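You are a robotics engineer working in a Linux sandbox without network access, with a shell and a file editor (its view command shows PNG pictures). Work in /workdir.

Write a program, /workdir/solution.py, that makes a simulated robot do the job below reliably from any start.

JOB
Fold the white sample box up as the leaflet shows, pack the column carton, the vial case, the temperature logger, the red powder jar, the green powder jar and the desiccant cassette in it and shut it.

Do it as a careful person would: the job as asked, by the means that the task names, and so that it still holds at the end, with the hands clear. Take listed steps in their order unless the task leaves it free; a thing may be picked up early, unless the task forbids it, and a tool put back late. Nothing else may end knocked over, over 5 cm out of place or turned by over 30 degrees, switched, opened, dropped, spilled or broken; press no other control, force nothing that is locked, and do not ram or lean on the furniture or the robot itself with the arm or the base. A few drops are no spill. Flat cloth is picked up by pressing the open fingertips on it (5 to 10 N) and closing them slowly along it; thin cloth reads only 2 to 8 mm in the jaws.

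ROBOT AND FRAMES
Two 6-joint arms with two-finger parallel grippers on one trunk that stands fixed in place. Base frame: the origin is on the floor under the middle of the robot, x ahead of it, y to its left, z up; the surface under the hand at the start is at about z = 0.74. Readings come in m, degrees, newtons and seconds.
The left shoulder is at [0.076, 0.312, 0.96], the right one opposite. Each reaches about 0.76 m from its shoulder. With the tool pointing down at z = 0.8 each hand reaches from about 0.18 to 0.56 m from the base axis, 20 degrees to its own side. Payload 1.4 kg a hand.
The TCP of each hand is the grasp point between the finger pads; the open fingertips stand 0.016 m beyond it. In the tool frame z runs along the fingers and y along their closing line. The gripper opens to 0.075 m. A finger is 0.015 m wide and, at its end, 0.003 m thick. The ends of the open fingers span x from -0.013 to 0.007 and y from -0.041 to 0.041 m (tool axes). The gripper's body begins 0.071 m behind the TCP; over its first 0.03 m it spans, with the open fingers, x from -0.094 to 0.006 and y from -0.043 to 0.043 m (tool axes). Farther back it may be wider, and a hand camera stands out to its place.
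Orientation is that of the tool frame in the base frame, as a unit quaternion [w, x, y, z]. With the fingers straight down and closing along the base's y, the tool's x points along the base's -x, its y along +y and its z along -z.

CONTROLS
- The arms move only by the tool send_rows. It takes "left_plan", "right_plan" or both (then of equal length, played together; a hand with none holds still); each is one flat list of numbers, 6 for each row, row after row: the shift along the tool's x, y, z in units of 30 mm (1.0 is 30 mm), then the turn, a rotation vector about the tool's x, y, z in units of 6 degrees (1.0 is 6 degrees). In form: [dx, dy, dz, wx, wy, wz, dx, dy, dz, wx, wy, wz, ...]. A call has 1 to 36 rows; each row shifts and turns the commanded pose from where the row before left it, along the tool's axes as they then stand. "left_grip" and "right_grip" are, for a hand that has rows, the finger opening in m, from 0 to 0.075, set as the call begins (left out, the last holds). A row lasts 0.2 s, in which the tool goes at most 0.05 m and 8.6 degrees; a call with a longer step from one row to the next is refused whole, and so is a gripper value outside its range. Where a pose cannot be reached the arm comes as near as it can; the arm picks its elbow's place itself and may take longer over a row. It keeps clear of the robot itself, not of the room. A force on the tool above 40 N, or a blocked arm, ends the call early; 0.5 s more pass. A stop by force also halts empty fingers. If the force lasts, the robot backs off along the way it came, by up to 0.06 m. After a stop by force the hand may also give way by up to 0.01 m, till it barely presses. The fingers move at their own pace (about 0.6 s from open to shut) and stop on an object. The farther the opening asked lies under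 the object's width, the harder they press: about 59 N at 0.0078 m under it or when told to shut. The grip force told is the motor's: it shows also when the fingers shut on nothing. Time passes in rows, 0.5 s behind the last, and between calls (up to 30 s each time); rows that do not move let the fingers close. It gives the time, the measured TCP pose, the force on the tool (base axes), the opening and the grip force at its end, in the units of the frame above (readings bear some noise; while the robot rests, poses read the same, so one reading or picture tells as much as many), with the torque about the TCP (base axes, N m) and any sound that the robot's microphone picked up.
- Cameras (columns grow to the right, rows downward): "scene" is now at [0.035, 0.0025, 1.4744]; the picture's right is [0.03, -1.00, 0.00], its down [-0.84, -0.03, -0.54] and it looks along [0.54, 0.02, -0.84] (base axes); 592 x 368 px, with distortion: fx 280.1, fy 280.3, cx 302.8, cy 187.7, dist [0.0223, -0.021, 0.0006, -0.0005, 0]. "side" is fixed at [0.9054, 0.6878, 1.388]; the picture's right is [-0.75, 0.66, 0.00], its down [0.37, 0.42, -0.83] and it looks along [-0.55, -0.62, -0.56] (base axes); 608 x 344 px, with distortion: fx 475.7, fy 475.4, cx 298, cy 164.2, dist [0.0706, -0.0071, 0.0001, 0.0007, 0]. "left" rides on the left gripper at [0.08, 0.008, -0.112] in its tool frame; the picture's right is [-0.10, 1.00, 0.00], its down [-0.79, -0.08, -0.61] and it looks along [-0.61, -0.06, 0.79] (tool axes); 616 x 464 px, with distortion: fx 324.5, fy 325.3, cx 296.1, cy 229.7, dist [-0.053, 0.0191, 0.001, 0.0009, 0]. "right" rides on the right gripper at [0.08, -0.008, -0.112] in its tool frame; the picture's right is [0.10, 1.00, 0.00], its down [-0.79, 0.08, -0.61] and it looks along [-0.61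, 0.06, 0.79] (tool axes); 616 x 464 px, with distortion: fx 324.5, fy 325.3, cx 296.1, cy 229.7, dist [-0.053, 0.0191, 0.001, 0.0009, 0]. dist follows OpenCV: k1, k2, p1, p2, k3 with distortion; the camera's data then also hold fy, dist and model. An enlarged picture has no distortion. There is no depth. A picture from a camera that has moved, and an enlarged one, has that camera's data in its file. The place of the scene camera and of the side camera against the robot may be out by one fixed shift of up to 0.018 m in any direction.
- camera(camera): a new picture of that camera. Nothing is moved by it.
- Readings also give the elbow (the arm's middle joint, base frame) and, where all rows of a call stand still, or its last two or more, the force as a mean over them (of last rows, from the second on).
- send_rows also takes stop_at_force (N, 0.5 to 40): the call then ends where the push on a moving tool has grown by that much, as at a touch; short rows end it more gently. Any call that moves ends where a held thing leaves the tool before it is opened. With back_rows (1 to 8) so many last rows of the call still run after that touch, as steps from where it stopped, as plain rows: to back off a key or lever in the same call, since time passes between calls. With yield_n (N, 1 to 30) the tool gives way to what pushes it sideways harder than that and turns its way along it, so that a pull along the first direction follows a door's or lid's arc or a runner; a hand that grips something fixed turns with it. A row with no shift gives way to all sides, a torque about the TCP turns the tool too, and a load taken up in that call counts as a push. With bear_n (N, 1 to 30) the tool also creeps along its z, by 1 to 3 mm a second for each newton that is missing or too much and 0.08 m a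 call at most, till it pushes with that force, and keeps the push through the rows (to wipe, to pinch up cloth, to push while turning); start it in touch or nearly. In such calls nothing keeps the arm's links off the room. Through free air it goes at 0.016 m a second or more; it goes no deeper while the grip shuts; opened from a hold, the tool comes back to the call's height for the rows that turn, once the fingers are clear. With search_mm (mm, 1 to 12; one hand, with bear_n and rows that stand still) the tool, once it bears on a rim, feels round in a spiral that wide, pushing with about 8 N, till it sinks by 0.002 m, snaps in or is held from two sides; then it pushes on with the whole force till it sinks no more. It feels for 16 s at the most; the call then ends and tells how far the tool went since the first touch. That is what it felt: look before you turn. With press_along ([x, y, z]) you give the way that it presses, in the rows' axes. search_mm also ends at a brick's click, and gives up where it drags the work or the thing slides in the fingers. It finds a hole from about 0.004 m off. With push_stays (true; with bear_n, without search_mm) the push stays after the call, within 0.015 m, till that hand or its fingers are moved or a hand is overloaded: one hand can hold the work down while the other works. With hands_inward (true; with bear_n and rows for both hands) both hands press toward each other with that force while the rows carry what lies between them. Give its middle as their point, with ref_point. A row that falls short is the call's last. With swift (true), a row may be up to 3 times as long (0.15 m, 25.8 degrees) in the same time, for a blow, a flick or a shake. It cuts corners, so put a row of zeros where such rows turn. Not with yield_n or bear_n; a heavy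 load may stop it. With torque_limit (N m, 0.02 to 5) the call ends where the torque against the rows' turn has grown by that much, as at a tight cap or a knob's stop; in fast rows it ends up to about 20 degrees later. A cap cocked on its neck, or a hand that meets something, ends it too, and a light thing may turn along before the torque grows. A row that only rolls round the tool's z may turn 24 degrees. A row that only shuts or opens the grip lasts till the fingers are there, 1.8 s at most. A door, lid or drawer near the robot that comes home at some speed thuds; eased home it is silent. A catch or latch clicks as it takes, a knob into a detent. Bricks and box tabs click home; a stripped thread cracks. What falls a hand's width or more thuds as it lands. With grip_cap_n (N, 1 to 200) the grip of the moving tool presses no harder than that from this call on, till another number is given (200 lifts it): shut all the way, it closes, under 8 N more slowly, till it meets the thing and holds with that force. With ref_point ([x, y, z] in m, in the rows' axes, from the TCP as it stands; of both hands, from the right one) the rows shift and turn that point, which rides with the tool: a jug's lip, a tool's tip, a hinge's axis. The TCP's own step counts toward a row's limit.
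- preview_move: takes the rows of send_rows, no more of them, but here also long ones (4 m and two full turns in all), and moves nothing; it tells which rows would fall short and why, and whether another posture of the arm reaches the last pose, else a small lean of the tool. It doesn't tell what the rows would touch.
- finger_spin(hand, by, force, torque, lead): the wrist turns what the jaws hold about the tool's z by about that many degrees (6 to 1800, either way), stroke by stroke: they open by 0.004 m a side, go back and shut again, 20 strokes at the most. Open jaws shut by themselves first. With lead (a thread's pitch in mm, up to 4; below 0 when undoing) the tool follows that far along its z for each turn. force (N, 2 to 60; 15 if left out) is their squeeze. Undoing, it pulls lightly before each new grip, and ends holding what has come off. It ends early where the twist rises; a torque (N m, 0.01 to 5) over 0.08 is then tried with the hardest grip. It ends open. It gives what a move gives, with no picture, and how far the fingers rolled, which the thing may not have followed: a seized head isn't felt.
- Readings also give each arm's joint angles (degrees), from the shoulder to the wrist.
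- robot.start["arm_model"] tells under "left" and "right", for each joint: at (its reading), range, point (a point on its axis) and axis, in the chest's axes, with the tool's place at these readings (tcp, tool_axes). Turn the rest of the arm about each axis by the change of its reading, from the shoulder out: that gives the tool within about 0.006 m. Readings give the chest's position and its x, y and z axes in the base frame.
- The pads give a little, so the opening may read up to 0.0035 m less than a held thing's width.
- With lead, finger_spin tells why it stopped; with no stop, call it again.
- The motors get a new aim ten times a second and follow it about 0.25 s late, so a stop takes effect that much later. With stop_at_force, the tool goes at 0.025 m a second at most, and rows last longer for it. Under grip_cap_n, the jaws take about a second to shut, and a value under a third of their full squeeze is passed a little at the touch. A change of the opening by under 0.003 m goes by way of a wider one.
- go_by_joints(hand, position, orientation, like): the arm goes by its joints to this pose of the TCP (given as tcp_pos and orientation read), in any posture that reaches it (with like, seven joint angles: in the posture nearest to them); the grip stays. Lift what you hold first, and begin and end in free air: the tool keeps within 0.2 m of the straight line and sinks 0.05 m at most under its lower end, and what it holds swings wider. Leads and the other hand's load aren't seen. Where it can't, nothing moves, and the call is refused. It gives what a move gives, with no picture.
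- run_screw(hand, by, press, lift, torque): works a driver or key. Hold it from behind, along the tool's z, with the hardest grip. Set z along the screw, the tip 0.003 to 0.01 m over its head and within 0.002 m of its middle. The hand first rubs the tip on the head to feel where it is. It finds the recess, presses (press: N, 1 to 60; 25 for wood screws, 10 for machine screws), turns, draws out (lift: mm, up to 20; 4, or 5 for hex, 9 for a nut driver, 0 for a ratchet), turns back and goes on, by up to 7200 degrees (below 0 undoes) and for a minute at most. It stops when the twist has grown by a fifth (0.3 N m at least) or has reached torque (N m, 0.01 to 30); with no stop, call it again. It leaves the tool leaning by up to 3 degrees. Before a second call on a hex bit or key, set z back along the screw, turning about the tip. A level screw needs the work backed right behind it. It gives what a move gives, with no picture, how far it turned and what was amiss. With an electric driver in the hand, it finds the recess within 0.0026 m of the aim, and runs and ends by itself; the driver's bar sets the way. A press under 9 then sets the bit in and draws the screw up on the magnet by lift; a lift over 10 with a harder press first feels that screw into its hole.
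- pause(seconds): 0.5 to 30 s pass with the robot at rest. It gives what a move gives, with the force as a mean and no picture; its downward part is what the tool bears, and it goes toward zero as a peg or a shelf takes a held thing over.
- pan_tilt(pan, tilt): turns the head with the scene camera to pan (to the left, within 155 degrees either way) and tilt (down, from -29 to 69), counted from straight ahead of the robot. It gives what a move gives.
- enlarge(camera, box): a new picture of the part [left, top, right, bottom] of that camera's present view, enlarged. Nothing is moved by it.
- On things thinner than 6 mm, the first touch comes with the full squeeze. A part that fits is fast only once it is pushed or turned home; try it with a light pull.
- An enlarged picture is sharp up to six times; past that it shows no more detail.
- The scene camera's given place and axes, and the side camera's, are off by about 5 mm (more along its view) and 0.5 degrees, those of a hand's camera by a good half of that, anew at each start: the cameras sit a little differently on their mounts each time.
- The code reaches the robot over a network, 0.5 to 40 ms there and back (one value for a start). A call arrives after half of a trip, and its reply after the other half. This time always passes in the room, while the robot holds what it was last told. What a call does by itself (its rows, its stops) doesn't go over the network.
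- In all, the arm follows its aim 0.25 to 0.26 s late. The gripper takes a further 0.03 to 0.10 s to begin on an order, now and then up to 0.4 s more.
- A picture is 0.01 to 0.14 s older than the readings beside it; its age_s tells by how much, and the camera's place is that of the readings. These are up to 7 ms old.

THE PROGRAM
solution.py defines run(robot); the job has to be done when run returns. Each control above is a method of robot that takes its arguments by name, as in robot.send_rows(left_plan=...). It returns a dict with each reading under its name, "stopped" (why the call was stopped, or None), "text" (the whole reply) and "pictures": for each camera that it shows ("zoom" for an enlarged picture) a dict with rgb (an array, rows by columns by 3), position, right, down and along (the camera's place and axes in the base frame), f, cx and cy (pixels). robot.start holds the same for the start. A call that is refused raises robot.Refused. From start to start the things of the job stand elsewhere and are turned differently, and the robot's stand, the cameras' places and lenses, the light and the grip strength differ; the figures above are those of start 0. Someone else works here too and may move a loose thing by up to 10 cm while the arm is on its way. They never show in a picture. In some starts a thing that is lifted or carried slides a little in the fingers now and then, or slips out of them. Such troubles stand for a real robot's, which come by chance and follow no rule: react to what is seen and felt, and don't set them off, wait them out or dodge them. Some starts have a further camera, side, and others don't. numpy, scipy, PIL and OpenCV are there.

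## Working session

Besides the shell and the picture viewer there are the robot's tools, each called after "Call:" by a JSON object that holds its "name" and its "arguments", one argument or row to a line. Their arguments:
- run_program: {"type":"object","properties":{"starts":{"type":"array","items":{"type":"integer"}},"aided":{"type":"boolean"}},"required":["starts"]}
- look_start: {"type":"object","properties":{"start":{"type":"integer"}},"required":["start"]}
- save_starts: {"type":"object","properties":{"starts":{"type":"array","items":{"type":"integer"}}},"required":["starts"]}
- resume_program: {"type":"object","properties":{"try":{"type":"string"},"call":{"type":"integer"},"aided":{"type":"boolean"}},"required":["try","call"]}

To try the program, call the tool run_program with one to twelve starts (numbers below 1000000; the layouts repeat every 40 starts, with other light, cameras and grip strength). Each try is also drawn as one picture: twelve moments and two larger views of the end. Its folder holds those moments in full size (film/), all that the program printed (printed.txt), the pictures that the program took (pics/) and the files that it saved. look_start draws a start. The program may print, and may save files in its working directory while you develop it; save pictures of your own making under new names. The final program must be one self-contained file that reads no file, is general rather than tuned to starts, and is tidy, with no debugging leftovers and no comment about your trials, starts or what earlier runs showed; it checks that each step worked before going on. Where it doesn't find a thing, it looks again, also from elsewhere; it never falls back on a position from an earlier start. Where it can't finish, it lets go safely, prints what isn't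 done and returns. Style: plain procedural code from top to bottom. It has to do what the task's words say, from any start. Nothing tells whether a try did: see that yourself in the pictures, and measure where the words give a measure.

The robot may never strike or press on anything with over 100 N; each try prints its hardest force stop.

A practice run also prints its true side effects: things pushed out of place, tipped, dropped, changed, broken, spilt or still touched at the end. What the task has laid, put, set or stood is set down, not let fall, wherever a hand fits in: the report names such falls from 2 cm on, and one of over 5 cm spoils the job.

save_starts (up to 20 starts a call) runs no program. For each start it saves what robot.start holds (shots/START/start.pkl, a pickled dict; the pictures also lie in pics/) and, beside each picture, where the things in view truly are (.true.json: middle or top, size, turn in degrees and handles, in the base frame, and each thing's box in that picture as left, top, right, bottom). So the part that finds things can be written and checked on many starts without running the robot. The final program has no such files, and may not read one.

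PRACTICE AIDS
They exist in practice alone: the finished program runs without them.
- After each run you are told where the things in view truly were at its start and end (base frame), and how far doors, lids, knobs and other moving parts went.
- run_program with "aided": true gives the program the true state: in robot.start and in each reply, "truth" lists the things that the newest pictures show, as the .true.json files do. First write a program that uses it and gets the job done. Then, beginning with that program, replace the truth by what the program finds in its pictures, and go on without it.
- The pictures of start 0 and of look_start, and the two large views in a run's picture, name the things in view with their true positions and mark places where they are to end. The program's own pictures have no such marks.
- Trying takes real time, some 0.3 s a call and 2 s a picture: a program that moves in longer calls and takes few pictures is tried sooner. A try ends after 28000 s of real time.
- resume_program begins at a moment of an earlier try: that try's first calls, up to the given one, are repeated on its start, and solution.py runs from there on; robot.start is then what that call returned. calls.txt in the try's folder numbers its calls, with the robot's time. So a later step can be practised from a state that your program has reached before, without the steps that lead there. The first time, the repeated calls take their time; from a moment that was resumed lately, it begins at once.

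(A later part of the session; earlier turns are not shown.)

```bash
cd /workdir && cat src/a_core.py src/b_move.py
```

```text
import cv2
import numpy as np
from scipy.ndimage import map_coordinates
from scipy.optimize import least_squares
from scipy.spatial.distance import cdist
from scipy.spatial.transform import Rotation

# ---------------------------------------------------------------- geometry
# Lengths are in mm and angles in degrees. A pose is a pair (position, rotation matrix).

X, Y, Z = np.eye(3)
DOWN = np.diag([-1.0, 1.0, -1.0])
TABLE = 740.0


def vec(*values):
    return np.array(values, float)


def norm(v):
    return float(np.linalg.norm(v))


def unit(v):
    return np.asarray(v, float) / np.linalg.norm(v)


def sin(deg):
    return np.sin(np.radians(deg))


def cos(deg):
    return np.cos(np.radians(deg))


def atan2(y, x):
    return np.degrees(np.arctan2(y, x))


def turn(rotvec):
    """Rotation matrix of a rotation vector in degrees."""
    return cv2.Rodrigues(np.radians(np.asarray(rotvec, float)))[0]


def rotvec(R):
    return np.degrees(Rotation.from_matrix(R).as_rotvec())


def blend(a, b, t):
    return a[0] + (b[0] - a[0]) * t, a[1] @ turn(rotvec(a[1].T @ b[1]) * t)


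# ---------------------------------------------------------------- arm model

HANDS = ('left', 'right')
MIRROR = {'left': -1, 'right': 1}
ARM_BASE = {'left': vec(60, 300, 960.1), 'right': vec(60, -300, 960.1)}
UPPER_ARM, FOREARM, FOREARM_BEND, WRIST = 264.0, 252.7, 13.75, 74.0
WRIST_TO_TCP = vec(44.5, 0, 166.4)
JOINT_RANGE = np.array([[-148, 173], [-88, 118], [2, 175], [-88, 88], [2, 178], [-118, 118]], float)
JOINT_GIVE = vec(0, 0.04, -0.04, 0.65, 0.35, 0)       # degrees per N m, not seen by the encoders
JOINT_STIFFNESS = vec(75, 75, 75, 11, 11, 11)          # N m per radian
JOINT_LAG = vec(0.15, 0.6, 0.45, 0.2, 0.35, 0.28)     # degrees that friction keeps a joint short of its aim


def chain(hand, q):
    """The tool's pose, and a point and the axis of each joint."""
    s = MIRROR[hand]
    R1 = turn(Z * s * q[0])
    shoulder = ARM_BASE[hand] + R1 @ X * 20
    elbow = shoulder + R1 @ vec(sin(q[1]), 0, cos(q[1])) * UPPER_ARM
    slope = q[1] + q[2] - FOREARM_BEND
    knuckle = elbow + R1 @ vec(sin(slope), 0, cos(slope)) * FOREARM
    R4 = R1 @ turn(Y * (q[1] + q[2] + q[3]))
    wrist = knuckle + R4 @ Z * WRIST
    R5 = R4 @ turn(X * s * (q[4] - 90))
    R = R5 @ turn(Z * s * q[5])
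    points = np.array([ARM_BASE[hand], shoulder, elbow, knuckle, wrist, wrist])
    axes = np.array([s * Z, R1 @ Y, R1 @ Y, R1 @ Y, s * R4 @ X, s * R5 @ Z])
    return (wrist + R @ WRIST_TO_TCP, R), points, axes


def forward(hand, q):
    return chain(hand, q)[0]


def joint_room(q):
    return min((q - JOINT_RANGE[:, 0]).min(), (JOINT_RANGE[:, 1] - q).min())


def inverse(hand, pose):
    """Joint angles for a pose, and the margin left to the joints' ends and to the full stretch."""
    p, R = pose
    s = MIRROR[hand]
    w = p - R @ WRIST_TO_TCP - ARM_BASE[hand]
    swing = atan2(w[1], w[0])
    M = turn(-Z * swing) @ R
    pitch = atan2(M[0, 2], M[2, 2]) % 360
    side = -np.degrees(np.arcsin(np.clip(M[1, 2], -1, 1)))
    N = (turn(Y * pitch) @ turn(X * side)).T @ M
    out = np.hypot(w[0], w[1]) - 20 - WRIST * sin(pitch)
    up = w[2] - WRIST * cos(pitch)
    span = np.hypot(out, up)
    bend = np.degrees(np.arccos(np.clip((span ** 2 - UPPER_ARM ** 2 - FOREARM ** 2) / (2 * UPPER_ARM * FOREARM), -1, 1)))
    q2 = atan2(out, up) - atan2(FOREARM * sin(bend), UPPER_ARM + FOREARM * cos(bend))
    q3 = bend + FOREARM_BEND
    q = vec(s * swing, q2, q3, pitch - q2 - q3, 90 + s * side, s * atan2(N[1, 0], N[0, 0]))
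    return q, min(joint_room(q), UPPER_ARM + FOREARM - span)


def sag(hand, q):
    """How far the arm's own weight bends each joint beyond its reading."""
    (p, R), points, axes = chain(hand, q)
    masses = vec(0, 1.25, 0.85, 0.46, 0.35, 0.75)
    middles = np.vstack([(points[:4] + points[1:5]) / 2, points[4], points[4] + R @ vec(5, 0, 80)])
    levers = np.triu(np.ones((6, 6))) * masses @ middles - np.cumsum(masses[::-1])[::-1, None] * points
    return JOINT_GIVE * 0.00981 * (levers[:, 0] * axes[:, 1] - levers[:, 1] * axes[:, 0])


# ---------------------------------------------------------------- moving

class Trouble(Exception):
    """A step can't be done."""


TIP = vec(0, 0, 16)
PLATE = vec(-200, -450, 835), vec(164, 450, 880)      # the robot's base plate
ALONG_LINKS = np.array([np.interp(np.arange(4), (t - 1, t, t + 1), (0, 1, 0)) for t in np.r_[0.2:1:0.2, 1:2:1 / 6, 2:3.1:0.5]])
state = {}      # what the program knows of the robot and of the box


def reading(hand):
    reply = state['reply']
    w, x, y, z = reply[hand + '_orientation']
    return np.array(reply[hand + '_tcp_pos']) * 1000, Rotation.from_quat([x, y, z, w]).as_matrix()


def to_true(hand, pose):
    q = inverse(hand, pose)[0]
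    p, R = forward(hand, q + state['offsets'][hand] + sag(hand, q))
    return p + state['base_error'][hand], R


def to_read(hand, pose):
    q = inverse(hand, (pose[0] - state['base_error'][hand], pose[1]))[0] - state['offsets'][hand]
    return forward(hand, q - sag(hand, q))


def effort(hand):
    """The torque that each joint exerts beyond its friction."""
    lag = inverse(hand, state['command'][hand])[0] - inverse(hand, reading(hand))[0]
    return np.radians(lag - np.clip(lag, -JOINT_LAG, JOINT_LAG)) * JOINT_STIFFNESS


def where(hand):
    """Where the tool truly is."""
    return to_true(hand, forward(hand, inverse(hand, reading(hand))[0] - JOINT_GIVE * effort(hand)))


def aim(hand):
    """Where the tool has been told to be."""
    return to_true(hand, state['command'][hand])


def opening(hand):
    return state['reply'][hand + '_opening'] * 1000


def force(hand):
    return np.array(state['reply'][hand + '_ft_force'])


def reachable(hand, poses, margin=3):
    return all(min(inverse(hand, pose)[1], inverse(hand, to_read(hand, pose))[1]) > margin for pose in poses)


def arm_spheres(hand, pose, width):
    """Spheres (x, y, z, radius) that cover a hand and its arm."""
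    (p, R), joints, axes = chain(hand, inverse(hand, pose)[0])
    wide = max(width / 2 + 26, 46) - 25
    own = [(x, s * y, z, r) for s in (-1, 1) for x, y, z, r in ((-3, width / 2 + 2, 6, 12), (-20, width / 2 + 3, -35, 26), (-69, wide, -82, 27), (-18, wide, -82, 27))]
    own = np.array(own + [(-44.5, 0, -130, 45), (78, 0, -115, 24)])
    own[:, :3] = p + own[:, :3] @ R.T
    links = np.full((len(ALONG_LINKS) + 1, 4), 42.0)
    links[:-1, :3] = ALONG_LINKS @ joints[1:5]
    links[-1, :3] = joints[4] - axes[4] * MIRROR[hand] * 55
    return np.vstack([own, links])


def clearance(hand, pose, width, theirs):
    """The gap between an arm and the plate, the spheres of the other arm or the end of the work area."""
    own = arm_spheres(hand, pose, width)
    arms = cdist(own[:, :3], theirs[:, :3]) - own[:, 3:] - theirs[:, 3]
    plate = np.linalg.norm(own[:, :3] - own[:, :3].clip(*PLATE), axis=1) - own[:, 3]
    return min(arms.min(), plate.min(), (own[:, 1] - own[:, 3]).min() - state['right end'] + 10)


def least(margins):
    """The least of some margins, or the first one that is well below zero."""
    lowest = np.inf
    for margin in margins:
        lowest = min(lowest, margin)
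        if lowest < -15:
            break
    return lowest


def room(hand, poses, width=75, other=None):
    """The least margin along some poses: to the joints' ends, to the full stretch and to the robot itself."""
    name = HANDS[1 - HANDS.index(hand)]
    theirs = arm_spheres(name, reading(name) if other is None else other, opening(name))

    def margin(pose):
        q, free = inverse(hand, (pose[0] - state['base_error'][hand], pose[1]))
        return free if free < -15 else min(free, joint_room(q - state['offsets'][hand]), clearance(hand, pose, width, theirs))

    return least(margin(pose) for pose in poses)


def first_fit(options, margin, enough=15):
    """The first option whose margin is enough, or else the one with the most."""
    best = None
    for option in options:
        value = margin(option)
        if best is None or value > best[0]:
            best = value, option
        if value >= enough:
            break
    return best[1]


def send(plans, grips=None, batch=36, **options):
    """Play lists of poses (as the motors read them), one list for each hand. False if the move was cut short."""
    count = max(len(plan) for plan in plans.values())
    for first in range(0, count, batch):
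        args = {hand + '_grip': float(np.clip(width, 0, 75)) / 1000 for hand, width in (grips or {}).items() if width is not None}
        for hand, plan in plans.items():
            rows = []
            for i in range(first, min(first + batch, count)):
                (p0, R0), (p1, R1) = state['command'][hand], plan[min(i, len(plan) - 1)]
                rows += list(R0.T @ (p1 - p0) / 30) + list(rotvec(R0.T @ R1) / 6)
                state['command'][hand] = p1, R1
            args[hand + '_plan'] = [float(value) for value in rows]
        reply = state['reply'] = state['robot'].send_rows(**args, **options)
        state['clicks'] += reply['text'].count('click')
        if reply['stopped'] or 'out of reach' in reply['text']:
            for hand in HANDS if reply['stopped'] else plans:
                state['command'][hand] = reading(hand)
                state['push'][hand] = np.zeros(6)
                state['lost'][hand] = True
            return False
    return True


def plan(hand, poses, step=40, swivel=7.5, start=None):
    """Cut a way through true poses into rows of at most `step` mm and `swivel` degrees."""
    rows, last = [], start or aim(hand)
    for pose in poses:
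        count = max(1, int(np.ceil(max(norm(pose[0] - last[0]) / step, norm(rotvec(last[1].T @ pose[1])) / swivel) - 1e-6)))
        rows += [to_read(hand, blend(last, pose, (i + 1) / count)) for i in range(count)]
        last = pose
    return rows


def move(hand, *poses, step=40, swivel=7.5, grip=None, rest=0, **options):
    rows = plan(hand, poses, step, swivel)
    return send({hand: rows + rows[-1:] * rest}, {hand: grip}, **options)


def shift(hand, by, **options):
    p, R = aim(hand)
    return move(hand, (p + by, R), **options)


def set_grip(hand, width, rows=3, **options):
    return send({hand: [state['command'][hand]] * rows}, {hand: width}, **options)


def regain(hand):
    """After a move that was cut short, give the arm an absolute aim again."""
    if state['lost'][hand]:
        reply = state['reply']
        state['command'][hand] = reading(hand)
        try:
            state['reply'] = state['robot'].go_by_joints(hand=hand, position=reply[hand + '_tcp_pos'],
                                                         orientation=reply[hand + '_orientation'], like=reply[hand + '_joint angles'])
            state['lost'][hand] = False
        except state['robot'].Refused:
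            pass


def by_joints(hand, pose, start=None, count=4):
    """Poses on the way to a pose, evenly spaced in the joints."""
    q0, q1 = inverse(hand, start or aim(hand))[0], inverse(hand, pose)[0]
    return [forward(hand, q0 + (q1 - q0) * i / count) for i in range(1, count)] + [pose]


def way_to(hand, pose):
    """Poses that lead to a pose, with a detour if the straight way comes near the robot itself."""
    start = aim(hand)
    middle, R = by_joints(hand, pose, count=2)[0]
    aside = -Y * MIRROR[hand]
    detours = [(middle + way * far, R) for far in (50, 100, 150) for way in (X, aside, unit(X + aside), Z, unit(X + Z))]
    ways = [by_joints(hand, pose, count=8)] + [by_joints(hand, via, count=5) + by_joints(hand, pose, via, 5) for via in detours]
    enough = min(room(hand, [start, pose]), 20) - 2
    way = first_fit(ways, lambda way: room(hand, way), enough)
    return way[1::2] if way is ways[0] else way


def swing(hand, pose, **options):
    """Go to a pose through free air."""
    regain(hand)
    state['push'][hand] = np.zeros(6)
    return move(hand, *way_to(hand, pose), step=46, swivel=8.2, **options)


def arrive(hand, *poses, step=40, swivel=7.5, grip=None, within=1.2, tries=3):
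    """Move through free air and end exactly at the last pose, leading each joint by its friction."""
    rows = plan(hand, poses, step, swivel)
    goal = inverse(hand, rows[-1])[0]
    now = inverse(hand, reading(hand))[0]
    lead = np.zeros(6)
    for row in rows:
        q = inverse(hand, row)[0]
        lead = np.where(np.abs(q - now) > 0.15, np.sign(q - now) * JOINT_LAG, lead)
        now = np.where(np.abs(q - now) > 0.15, q, now)
    if not send({hand: rows + [forward(hand, goal + lead)] * 2}, {hand: grip}):
        return False
    for _ in range(tries):
        p, R = where(hand)
        if norm(p - poses[-1][0]) < within and norm(rotvec(R.T @ poses[-1][1])) < within / 2:
            break
        miss = goal - inverse(hand, reading(hand))[0]
        lead = np.where(np.abs(miss) < 0.1, lead, np.where(miss * lead > 0, lead + miss * 0.8, np.sign(miss) * JOINT_LAG * 0.7))
        if np.abs(miss).max() > 3 or not send({hand: [forward(hand, goal + lead.clip(-3 * JOINT_LAG, 3 * JOINT_LAG))] * 2}):
            return False
    return True


def wrench(R, push, point=TIP, torque=(0, 0, 0)):
    """A push (N) at a point of the tool, as a force and a torque (N m) about the TCP."""
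    return np.concatenate([push, np.cross(R @ point / 1000, push) + torque])


def loaded(hand, pose, load):
    """The aim that makes the soft arm, held up at this pose, exert a wrench."""
    q = inverse(hand, pose)[0]
    (p, R), points, axes = chain(hand, q)
    torque = np.sum(axes * (np.cross((p - points) / 1000, load[:3]) + load[3:]), 1)
    return forward(hand, q + np.degrees(torque / JOINT_STIFFNESS) + JOINT_GIVE * torque)


def glide_rows(hand, poses, pushes=None, step=4, swivel=4):
    """Rows that follow poses closely and push on the way as given; each joint is led by its friction."""
    pushes = np.atleast_2d(np.zeros(3) if pushes is None else np.asarray(pushes, float))
    pushes = [push if len(push) == 6 else wrench(pose[1], push) for pose, push in zip(poses, np.broadcast_to(pushes, (len(poses), pushes.shape[1])))]
    last, before, rows = where(hand), state['push'][hand], []
    lead = np.clip(inverse(hand, state['command'][hand])[0] - inverse(hand, reading(hand))[0], -JOINT_LAG, JOINT_LAG) * (norm(before) == 0)
    q = inverse(hand, last)[0]
    for pose, push in zip(poses, pushes):
        need = max(norm(pose[0] - last[0]) / step, norm(rotvec(last[1].T @ pose[1])) / swivel, norm(push - before) / 4)
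        count = max(1, int(np.ceil(need - 1e-6)))
        for i in range(1, count + 1):
            here = blend(last, pose, i / count)
            change = inverse(hand, here)[0] - q
            q = q + change
            lead = np.clip(lead + 4 * change, -JOINT_LAG, JOINT_LAG)
            bearing = loaded(hand, here, before + (push - before) * i / count)
            rows.append(forward(hand, inverse(hand, bearing)[0] + lead))
        last, before = pose, push
    state['push'][hand] = np.array(before)
    return plan(hand, rows, step=max(step, 20) + 10)


def glide(hand, poses, pushes=None, step=4, swivel=4, grip=None, rest=1, trail=np.inf, **options):
    """Follow poses with a push. At the end the aim eases back to within `trail` mm of where the tool began."""
    rows = glide_rows(hand, poses, pushes, step, swivel)
    rows += rows[-1:] * rest
    now, last = where(hand), to_true(hand, rows[-1])
    if norm(last[0] - now[0]) > trail:
        rows += plan(hand, [blend(now, last, trail / norm(last[0] - now[0]))], 30, start=last)
    return send({hand: rows}, {hand: grip}, **options)


def firmest(hand, pose, press):
    """As much of a downward press as a call may end with, for the soft arm must not trail its aim by too much."""
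    give = norm(loaded(hand, pose, wrench(pose[1], -Z * press))[0] - pose[0]) / press
    return min(press, 48 / max(give - 3.3, 0.1))


def glide_both(poses, pushes, rest=2):
    """Glide with both hands at once; both arguments are dicts by hand."""
    rows = {hand: glide_rows(hand, poses[hand], pushes[hand]) for hand in HANDS}
    count = max(len(own) for own in rows.values())
    return send({hand: [own[i * len(own) // count] for i in range(count)] + own[-1:] * rest for hand, own in rows.items()})


def fingertips(pose):
    return pose[0] + pose[1] @ TIP


def raised(pose, by):
    return pose[0] + Z * by, pose[1]


def eased(hand, pose):
    """A pose, tilted about the fingertips if the wrist would be at the end of its range."""
    for _ in range(5):
        q = inverse(hand, pose)[0]
        R = turn(-chain(hand, q)[2][3] * max(q[3] - 82, 0) * 0.5) @ pose[1]
        pose = pose[0] + (pose[1] - R) @ TIP, R
    return pose


def lift_off(hand, by=80, **options):
    pose = where(hand)
    glide(hand, [raised(pose, 2), eased(hand, raised(pose, by))], step=20, rest=0, **options)
    regain(hand)


def park_pose(hand, spin=0):
    return forward(hand, vec(-28, -20, 97, 68, 90, spin))


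def park(*hands):
    """Swing hands out of the scene camera's view."""
    for _ in range(2):
        goals = {hand: park_pose(hand, np.clip(inverse(hand, where(hand))[0][5], -55, 80)) for hand in hands}
        hands = [hand for hand in hands if norm(where(hand)[0] - goals[hand][0]) > 40]
        for hand in hands:
            regain(hand)
            state['push'][hand] = np.zeros(6)
        if not hands or send({hand: plan(hand, way_to(hand, goals[hand]), 46, 8.2) for hand in hands}):
            break


def withdraw(hand, by=35):
    """Turn the whole arm outward about its base."""
    q = inverse(hand, aim(hand))[0]
    return move(hand, *by_joints(hand, forward(hand, q - vec(by, 0, 0, 0, 0, 0))))


def begin(robot):
    start = robot.start
    state.update(robot=robot, reply=start, offsets={}, base_error={}, mount={}, mount_error={}, command={}, push={}, lost={}, clicks=0)
    for hand in HANDS:
        state['command'][hand] = p, _ = reading(hand)
        state['lost'][hand] = False
        state['push'][hand] = np.zeros(6)
        state['offsets'][hand] = np.zeros(6)
        state['base_error'][hand] = np.zeros(3)
        state['mount_error'][hand] = np.zeros(6)
        R = Rotation.from_matrix(np.array(start['arm_model'][hand]['tool_axes']).T).as_matrix()
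        at, axes = given_pose(start['pictures'][hand])
        state['mount'][hand] = R.T @ (at - p), R.T @ axes
    state.update({'scene_error': np.zeros(6), 'right end': -np.inf})
```

```bash
cd /workdir && cat src/h_shift.py src/i_crease.py src/n_run.py
```

```text
# ---------------------------------------------------------------- moving the box to where a step has room

HANDY = vec(395, -200, 0)       # where both arms reach the box best


def wall_pose(name, side, height, place):
    """The tool astride a side wall, its fingertips `height` mm up the wall."""
    p, R = panel_pose(name, place, {name: max(state['angles'][name], 75)})
    _, point, out, _ = PANELS[name]
    up, inward = R @ out, R @ Z
    axes = np.array([np.cross(side * inward, -up), side * inward, -up]).T
    return p + R @ point + up * height - axes @ TIP, axes


def bottom_pose(spot, spin, height, place):
    """The open fingertips `height` mm over a spot of the box's bottom."""
    p, B = box_pose(place)
    R = B @ turn(Z * spin) @ DOWN
    return p + B @ vec(*spot, CARD + height) - R @ TIP, R


def best_hold(places):
    """A way to take the box along through some places: the poses above and along the way, whether a wall is gripped, and the margin."""
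    holds = [([wall_pose(side + ' wall', way, height, place) for height, place in [(95, places[0])] + [(26, place) for place in places]], True)
             for side in SIDES if state['angles'][side + ' wall'] > 60 for way in (1, -1)]
    if state['angles']['front wall'] < 20 and places[0][2] == places[-1][2]:
        holds += [([bottom_pose((x, -30), spin, height, place) for height, place in [(80, places[0])] + [(0, place) for place in places]], False)
                  for x in (0, -40, 40) for spin in (0, 45)]
    poses, gripped = first_fit(holds, lambda hold: room('right', hold[0], 40))
    return poses, gripped, room('right', poses, 40)


def places_to(goal):
    return [state['place'] + (goal - state['place']) * t for t in np.linspace(0, 1, 5)]


def shift_box(goal):
    """Slide the box to a new place, by a wall or with the fingertips pressed on its bottom."""
    (above, *way), gripped, _ = best_hold(places_to(goal))
    if gripped:
        if swing('right', above, grip=36, grip_cap_n=200) and arrive('right', way[0], step=20, within=2) and set_grip('right', 0, grip_cap_n=25):
            glide('right', way[1:], step=10, swivel=3)
        set_grip('right', 36, rows=2, grip_cap_n=200)
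    elif swing('right', above, grip=75, grip_cap_n=200) and glide('right', [raised(way[0], 8), way[0]], [np.zeros(3), -Z * 6], step=12):
        pull = unit(way[-1][0] - way[0][0]) * 3
        if glide('right', way[1:], -Z * 6 + pull, step=7):
            glide('right', way[-1:], -Z * 6 + pull + np.clip(way[-1][0] - where('right')[0], -25, 25) * vec(0.16, 0.16, 0), rest=3)
    lift_off('right', 75)
    look(expected=goal)


def box_free(place):
    """How far the box, at some place, is from the other things."""
    outlines = [panel_corners(name, place) for name in PANELS]
    points = np.vstack([a + (np.roll(a, 1, 0) - a) * t for a in outlines for t in (0, 0.25, 0.5, 0.75)])
    return free_round(points[points[:, 0] > state['table edge']])


def on_table(*points):
    """How far some points keep from the table's edge and from other things."""
    return min(np.min(np.array(points)[:, 0]) - state['table edge'] + 6, free_round(np.array(points)) + 6)


def footing(place):
    """How far the box's weight lies behind the table's edge."""
    p, B = box_pose(place)
    return min(p[0], (p + B @ vec(0, -75, 0))[0]) - state['table edge']


def can_shift(goal):
    way = places_to(goal)
    return min(box_free(place) for place in way[1:-1]) > min(box_free(way[0]), 4) - 2 and best_hold(way)[2] > -6


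def better_place(margin, present, enough):
    """The handiest place at which `margin()` is enough, or else the one with the most; None if no place beats the present margin."""
    now = state['place']

    def cost(place):
        return norm((place - now) * vec(1, 0.7, 3)) + 0.8 * norm((place - HANDY) * vec(1, 0.7, 4))

    flat = max(state['angles'][name] for name in SIDE_WALLS) <= 60
    places = [vec(x, y, angle) for x in range(320, 501, 12) for y in range(-368, 25, 28) for angle in ([now[2]] if flat else range(-24, 25, 8))]
    places = sorted((place for place in places if footing(place) > 50 and norm((place - now) * vec(1, 1, 3)) > 8), key=cost)
    best, most = None, -np.inf
    for place in places[:900]:
        if box_free(place) < 4:
            continue
        state['place'] = place
        value = margin()
        state['place'] = now
        worth = min(value, enough + 10) - 0.04 * max(cost(place) - cost(places[0]) - 60, 0)
        if value > present + 3 and worth > most and can_shift(place):
            best, most = place, worth
            if worth >= enough:
                break
    return best


def make_room(margin, needed=6, must=-25):
    """Move the box, if need be, to a place where `margin()` is good."""
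    for _ in range(4):
        present = min(margin(), 2 * (footing(state['place']) - 35))
        goal = better_place(margin, present, needed + 9) if present < needed else None
        if goal is None:
            break
        state['shifts'] += 1
        if state['shifts'] > 40:
            break
        shift_box(goal)
    if margin() < must:
        raise Trouble('no place was found where the arms reach the box')


# ---------------------------------------------------------------- creasing a flap with one hand
# One finger pins the card behind the crease, the other catches the flap's edge; the hand rolls and closes.
# A crease springs back to a fixed share of the angle that it was held at.

WIDTH = {'near wall': 48.5, 'far wall': 48.5, 'near wing': 39.2, 'far wing': 39.2, 'lid flap': 43.0, 'inner wall': 45.3, 'front wall': 56.3}
SPRING_BACK = 0.58
FLEX = 2.8      # fingertips that bear down stand so much farther out than they are read


def flap_angle(name):
    """A flap's angle; the narrow wall top counts toward the walls on either side of it."""
    return state['angles'][name] + state['angles']['wall top'] * {'inner wall': 1, 'front wall': 0.12}.get(name, 0)


def crease_at(name, side, along, lean=0):
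    """A spot `along` a crease. `side` tells which finger pins the card; `lean` lifts the fingers' sloping edge."""
    _, point, out, _ = PANELS[name]
    out = box_axes() @ out
    axis = np.cross(out, Z)
    hinge = on_box(point[0], point[1], CARD) + axis * along
    return dict(name=name, hinge=hinge, out=out, axis=axis, side=side, width=WIDTH[name], angle=flap_angle(name),
                flex=-FLEX * out[:2] @ unit((hinge - ARM_BASE['right'])[:2]),
                upright=np.array([np.cross(side * out, -Z), side * out, -Z]).T @ turn(-Y * lean))


def bite_pose(crease, pin, width, roll, lift=0):
    """The pose with one fingertip `pin` mm behind the crease."""
    R = turn(crease['axis'] * roll) @ crease['upright']
    return crease['hinge'] - crease['out'] * pin + Z * lift - R @ vec(-3, -crease['side'] * width / 2, 16), R


def bite_room(crease):
    spots, steps = [crease['hinge'] - crease['out'] * 12], [(20, 75, 0, 80), (20, 75, -2)]
    if crease['angle'] < 13:
        spots.append(crease['hinge'] + crease['out'] * (crease['width'] + 6))
        steps += [(5, 60, -2), (12, 52, 35)]
    elif crease['angle'] < 45:
        steps += [(22, 55, 30), (22, 14, 31)]
    else:
        steps += [(52, 75, 0), (48, 35, 34), (40, 20, 34)]
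    support = on_table(*spots)
    return support if support < 0 else min(support, room('right', [bite_pose(crease, *step) for step in steps]) - 8)


def best_crease(name, liked):
    """The place along a crease, and the way round of the hand, that leave the arm room."""
    shifts = (25, 10) if name in HEM else (0, -22, 22)
    creases = [crease_at(name, side, -along * side) for side in (liked, -liked) for along in shifts]
    return first_fit(creases, lambda crease: min(bite_room(crease), 20) - 6 * (crease['side'] != liked), 15)


def bite_now(crease):
    """The present distance of the pin behind the crease, the opening and the roll."""
    p, R = where('right')
    width = opening('right')
    pin = (crease['hinge'] - p - R @ vec(0, -crease['side'] * width / 2, 16)) @ crease['out']
    return pin, width, atan2(R[:, 2] @ crease['out'], -R[2, 2])


def bear(crease, steps, press, inward=0.28, share=1, **options):
    """Go through (pin, opening, roll) steps while the pin bears down.
    `inward` is the push away from the flap and `share` the load on the pin, both as parts of the whole."""
    def load(pose, width, press, inward):
        full = wrench(pose[1], -Z - crease['out'] * inward, vec(0, -crease['side'] * (width / 2 + 1.5) * share, 16)) * press
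        bend = np.abs(inverse('right', loaded('right', pose, full))[0] - inverse('right', pose)[0]).max()
        return full * min(1, 24 / bend, state['most press'] / press)

    poses = [bite_pose(crease, *step) for step in steps]
    loads = [load(pose, step[1], press, inward) for pose, step in zip(poses, steps)]
    # A call may only end with the arm trailing its aim by a modest way.
    ends = [load(poses[-1], steps[-1][1], press * part, inward * way) for part, way in ((1, 1), (1, 0.7), (1, 0.4), (1, 0), (0.8, 0), (0.6, 0))]
    last = first_fit(ends, lambda end: 44 + 3.3 * norm(end[:3]) - norm(loaded('right', poses[-1], end)[0] - poses[-1][0]), 0)
    rows = glide_rows('right', poses, loads, options.pop('step', 4), options.pop('swivel', 3))
    rows += rows[-1:] * options.pop('rest', 0)
    if last is not ends[0]:
        rows += plan('right', [loaded('right', poses[-1], last)], 30, start=to_true('right', rows[-1]))
        state['push']['right'] = last
    done = send({'right': rows}, {'right': options.pop('grip', None)}, **options)
    if not done:
        state['most press'] = max(min(state['most press'], press) * 0.9, 18) - 2
    return done


def straddle(crease, pin, roll=-2):
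    """Set the open jaws down astride the flap."""
    high, first = 15 + crease['width'] * sin(min(crease['angle'], 90)), pin
    if crease['name'] == 'front wall':
        high, first = high + 48, pin - 5 - max(48 * cos(crease['angle'] + flap_angle('inner wall')), 0)
    way = [bite_pose(crease, first, 75, roll, high), bite_pose(crease, first, 75, roll, max(high - 30, 12)), bite_pose(crease, pin, 75, roll, 7)]
    return (swing('right', bite_pose(crease, first, 75, roll, max(high, 75)), grip=75, grip_cap_n=200)
            and glide('right', way, step=15, swivel=7, rest=0) and bear(crease, [(pin, 75, roll)], 6, 0, 0, step=3))


def widest_pin(crease):
    """How far behind the crease the pin may stand with the other finger still beyond the flap's edge."""
    return 69 - crease['width'] * cos(crease['angle']) - 1.3 * sin(crease['angle'])


def roll_up(crease, start, end, press, stop=3, **options):
    """Roll about the pin with the flap's edge held in the jaws, which close no farther than `stop`."""
    def span(pin, roll):
        rise = crease['width'] * sin(crease['angle']) + pin * sin(roll)
        return pin * cos(roll) + np.sqrt(max(crease['width'] ** 2 - rise ** 2, 0))

    pin, width, _ = bite_now(crease)
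    steps = [(pin, max(width + span(pin, roll) - span(pin, start), stop), roll) for roll in np.linspace(start, end, 4)[1:]]
    return bear(crease, steps, press, rest=1, **options)


def jaw_opening(crease, pin, roll, angle):
    """The opening at which the free finger holds the flap at an angle."""
    pin += crease['flex']
    if angle < 90 + roll:
        width = min(crease['width'], 49.5)
        return (pin + width * cos(angle) + 1.5 * sin(angle)) * cos(roll) + (width * sin(angle) - 1.3) * sin(roll)
    slope = -sin(angle) / cos(angle)
    return (0.4 + slope * pin) / (sin(roll) + slope * cos(roll))


def let_go(crease):
    pin, width, roll = bite_now(crease)
    if width < 66 and not state['lost']['right']:
        bear(crease, [(pin, 75, roll)], 10, 0, step=9, grip=75, grip_cap_n=200)
    if crease['name'] == 'front wall' and flap_angle('inner wall') > 40:
        way = (pin + 2, 75, roll, 4), (max(pin, 25), 75, roll * 0.8, 25), (25, 75, roll * 0.3, 85), (25, 75, 0, 115)
    else:
        way = (pin, 75, roll, 3), (pin, 75, roll * 0.6, 25), (min(pin, 25), 75, 0, 80)
    glide('right', [bite_pose(crease, *step) for step in way], step=14, swivel=7, grip=75, grip_cap_n=200, rest=0)
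    regain('right')


def dwell(seconds):
    set_grip('right', None, rows=int(seconds * 5))


def lift_flap(crease):
    """Raise a flap that lies flat."""
    pin = 68 - crease['width'] * cos(crease['angle'])
    if straddle(crease, pin) and bear(crease, [(pin, 68, -2)], 6, 0, 0, grip=0, grip_cap_n=5, rest=3):
        pin, width, _ = bite_now(crease)
        if width > crease['width'] - 6 and bear(crease, [(pin, width, -3.5)], 24, share=0.3) and set_grip('right', 0, rows=2, grip_cap_n=16):
            if roll_up(crease, -3, 16, 24) and roll_up(crease, 16, 34, 24, grip_cap_n=11):
                dwell(1.5)


def catch_flap(crease, pin, stop, roll, start=-2):
    """Close on the edge of a partly raised flap, no farther than `stop`, and roll it up. True if the pin kept its place."""
    if not (straddle(crease, pin, start) and bear(crease, [(pin, 75, start)], 22, share=0.8)
            and bear(crease, [(pin, 67, start)], 22, share=0.8, grip=stop, grip_cap_n=11, rest=2) and roll_up(crease, start, 15, 22, stop)):
        return False
    pin = bite_now(crease)[0]
    return roll_up(crease, 15, roll, 22, stop, grip_cap_n=9) and bite_now(crease)[0] > pin - 4


def tip_flap(crease, target):
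    """Turn a partly raised flap over to an angle, or as far as it goes without the box slipping."""
    # Seen from the front, a half-raised far flap can't be told from a lower one.
    pin = min(widest_pin(crease), 27 if crease['name'] == 'far wall' else 40)
    going = catch_flap(crease, pin, jaw_opening(crease, pin - 3, 25, target - 18), 30)
    for _ in range(4):
        pin, width, _ = bite_now(crease)
        last = jaw_opening(crease, pin - 1, 30, target)
        if not going or not last + 2.5 < width < jaw_opening(crease, pin, 30, 75):
            break
        goal = max(width - 18, last)
        cap = 13 if width > jaw_opening(crease, pin, 30, 92) else 25
        going = bear(crease, [(pin, goal, 30)], 22 if cap < 20 else 19, 0.25, rest=1, grip=goal, grip_cap_n=cap) and opening('right') < width - 3
    if not state['lost']['right']:
        dwell(3)


def overbend_flap(crease, target):
    """Bend a standing flap far over and keep it there a while, so that it springs back to upright."""
    def bend(angle, most, load, cap=40, rest=0):
        pin, radius = bite_now(crease)[0], 0.65 * crease['width']
        roll = min(atan2(radius * sin(angle), pin + crease['flex'] + radius * cos(angle)), most)
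        width = min(jaw_opening(crease, pin, roll, angle), 73)
        return bear(crease, [(pin, width, roll)], *load, rest=rest, grip=width, grip_cap_n=cap)

    pin = min(widest_pin(crease) + 1, crease['width'] + 15)
    if not (straddle(crease, pin) and bear(crease, [(pin, 75, -2), (pin, 75, 10)], 18, 0.15, swivel=5)):
        return
    for angle, roll, load in ((77, 26, (18, 0.22, 1)), (112, 30, (18, 0.22, 1)), (132, 35, (20, 0.25, 0.5)), (152, 25, (18, 0.1, 0))):
        if crease['angle'] + 14 < angle < target - 6 and not (angle > 140 and crease['name'] in SIDE_WALLS) and not bend(angle, roll, load):
            return
    if crease['name'] in SIDE_WALLS:
        # The ears scrape on the bottom from here on, so the outer finger has to bear the load.
        pin, width, roll = bite_now(crease)
        if bear(crease, [(pin, width, roll - 3)], 25, 0.28, -1, rest=1):
            bend(target, 34, (25, 0.25, -1), 18, 26)
    else:
        bend(target, 30, (18, 0.1, 0), 40, 26)


def crease_flap(name, rest, good, fair):
    """Work a flap until it stands by itself at about `rest` degrees; `good` is enough, and `fair` will do after some tries."""
    target, bends, liked = rest / SPRING_BACK, 0, -1 if name == 'far wall' else 1
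    ears = [name.replace('wall', end + ' ear') for end in ('front', 'back') if name in SIDE_WALLS]
    state['most press'] = 25
    for _ in range(16):
        if flap_angle(name) >= (good if bends < 3 else fair):
            return
        make_room(lambda: bite_room(best_crease(name, liked)), 3)
        crease = best_crease(name, liked)
        state['most press'] = min(state['most press'] + 2, 25)
        if crease['angle'] < 13:
            lift_flap(crease)
        elif crease['angle'] < 45:
            tip_flap(crease, min(target, 140 if name == 'inner wall' else 124))
        else:
            overbend_flap(crease, min(target + 4 * bends, 172))
            bends += 1
        let_go(crease)
        look(name, *ears if bends else ())
        if flap_angle(name) < crease['angle'] + 2:
            liked = -crease['side']
    if flap_angle(name) < fair:
        raise Trouble('the %s would not stay up' % name)


# ---------------------------------------------------------------- the job

def measure_blank(guess):
    """Find the flat blank in an enlarged picture of the scene camera."""
    view = scene_view(blank_corners(guess))
    place, share = match_blank(view, guess, (36, 36), guess[2] + np.arange(-8, 9, 2), 3)
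    return view, place, share


def get_bearings():
    """Find the blank, use its outline to learn the errors of the arms and the cameras, and map the table round it."""
    park(*HANDS)
    for _ in range(3):
        _, before, _ = measure_blank(find_blank())
        views = survey(before)
        view, after, share = measure_blank(before)
        if share > 0.3 and norm((after - before) * vec(1, 1, 2)) < 7:
            place, sightings = calibrate(views, before)
            if all(sum(found[0]['hand'] == hand for found in sightings) >= 3 for hand in HANDS):
                break
    else:
        raise Trouble('the flat box could not be measured')
    seen, _, _ = sight_blank(view, after)
    state['scene_error'] = difference(view['given'], compose(box_pose(place), seen))
    state.update(place=place, angles=dict.fromkeys(PANELS, 0.0), share=0.45, shifts=0)
    state['right end'] = place[1] - 520
    map_table(scene_view())


def fold_sides():
    for side in SIDES:
        crease_flap(side + ' wall', 86.5, 83.5, 79)


def crease_lid():
    for side in SIDES:
        crease_flap(side + ' wing', 93, 89.5, 87)
    crease_flap('lid flap', 66, 60, 55)


def let_go_safely():
    if 8 < opening('left') < 60 and state['reply']['left_grip_force'] > 5:
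        set_down()
    for hand in HANDS:
        if where(hand)[0][2] < TABLE + 110:
            lift_off(hand, 80, grip=min(opening(hand) + 25, 75), grip_cap_n=200)
    park(*HANDS)


STEPS = (('finding the box', get_bearings), ('the side walls', fold_sides), ('the ears', fold_ears), ('the front wall', roll_in_front),
         ("the lid's wings and flap", crease_lid), ('the back wall', raise_lid), ('packing', pack), ('shutting the lid', shut_lid))


def run(robot):
    begin(robot)
    for index, (_, step) in enumerate(STEPS):
        try:
            step()
        except (Trouble, robot.Refused) as trouble:
            let_go_safely()
            print('Stopped: %s. Not done: %s.' % (trouble, ', '.join(name for name, _ in STEPS[index:])))
            return
    print('The box is folded, packed and shut.')
```

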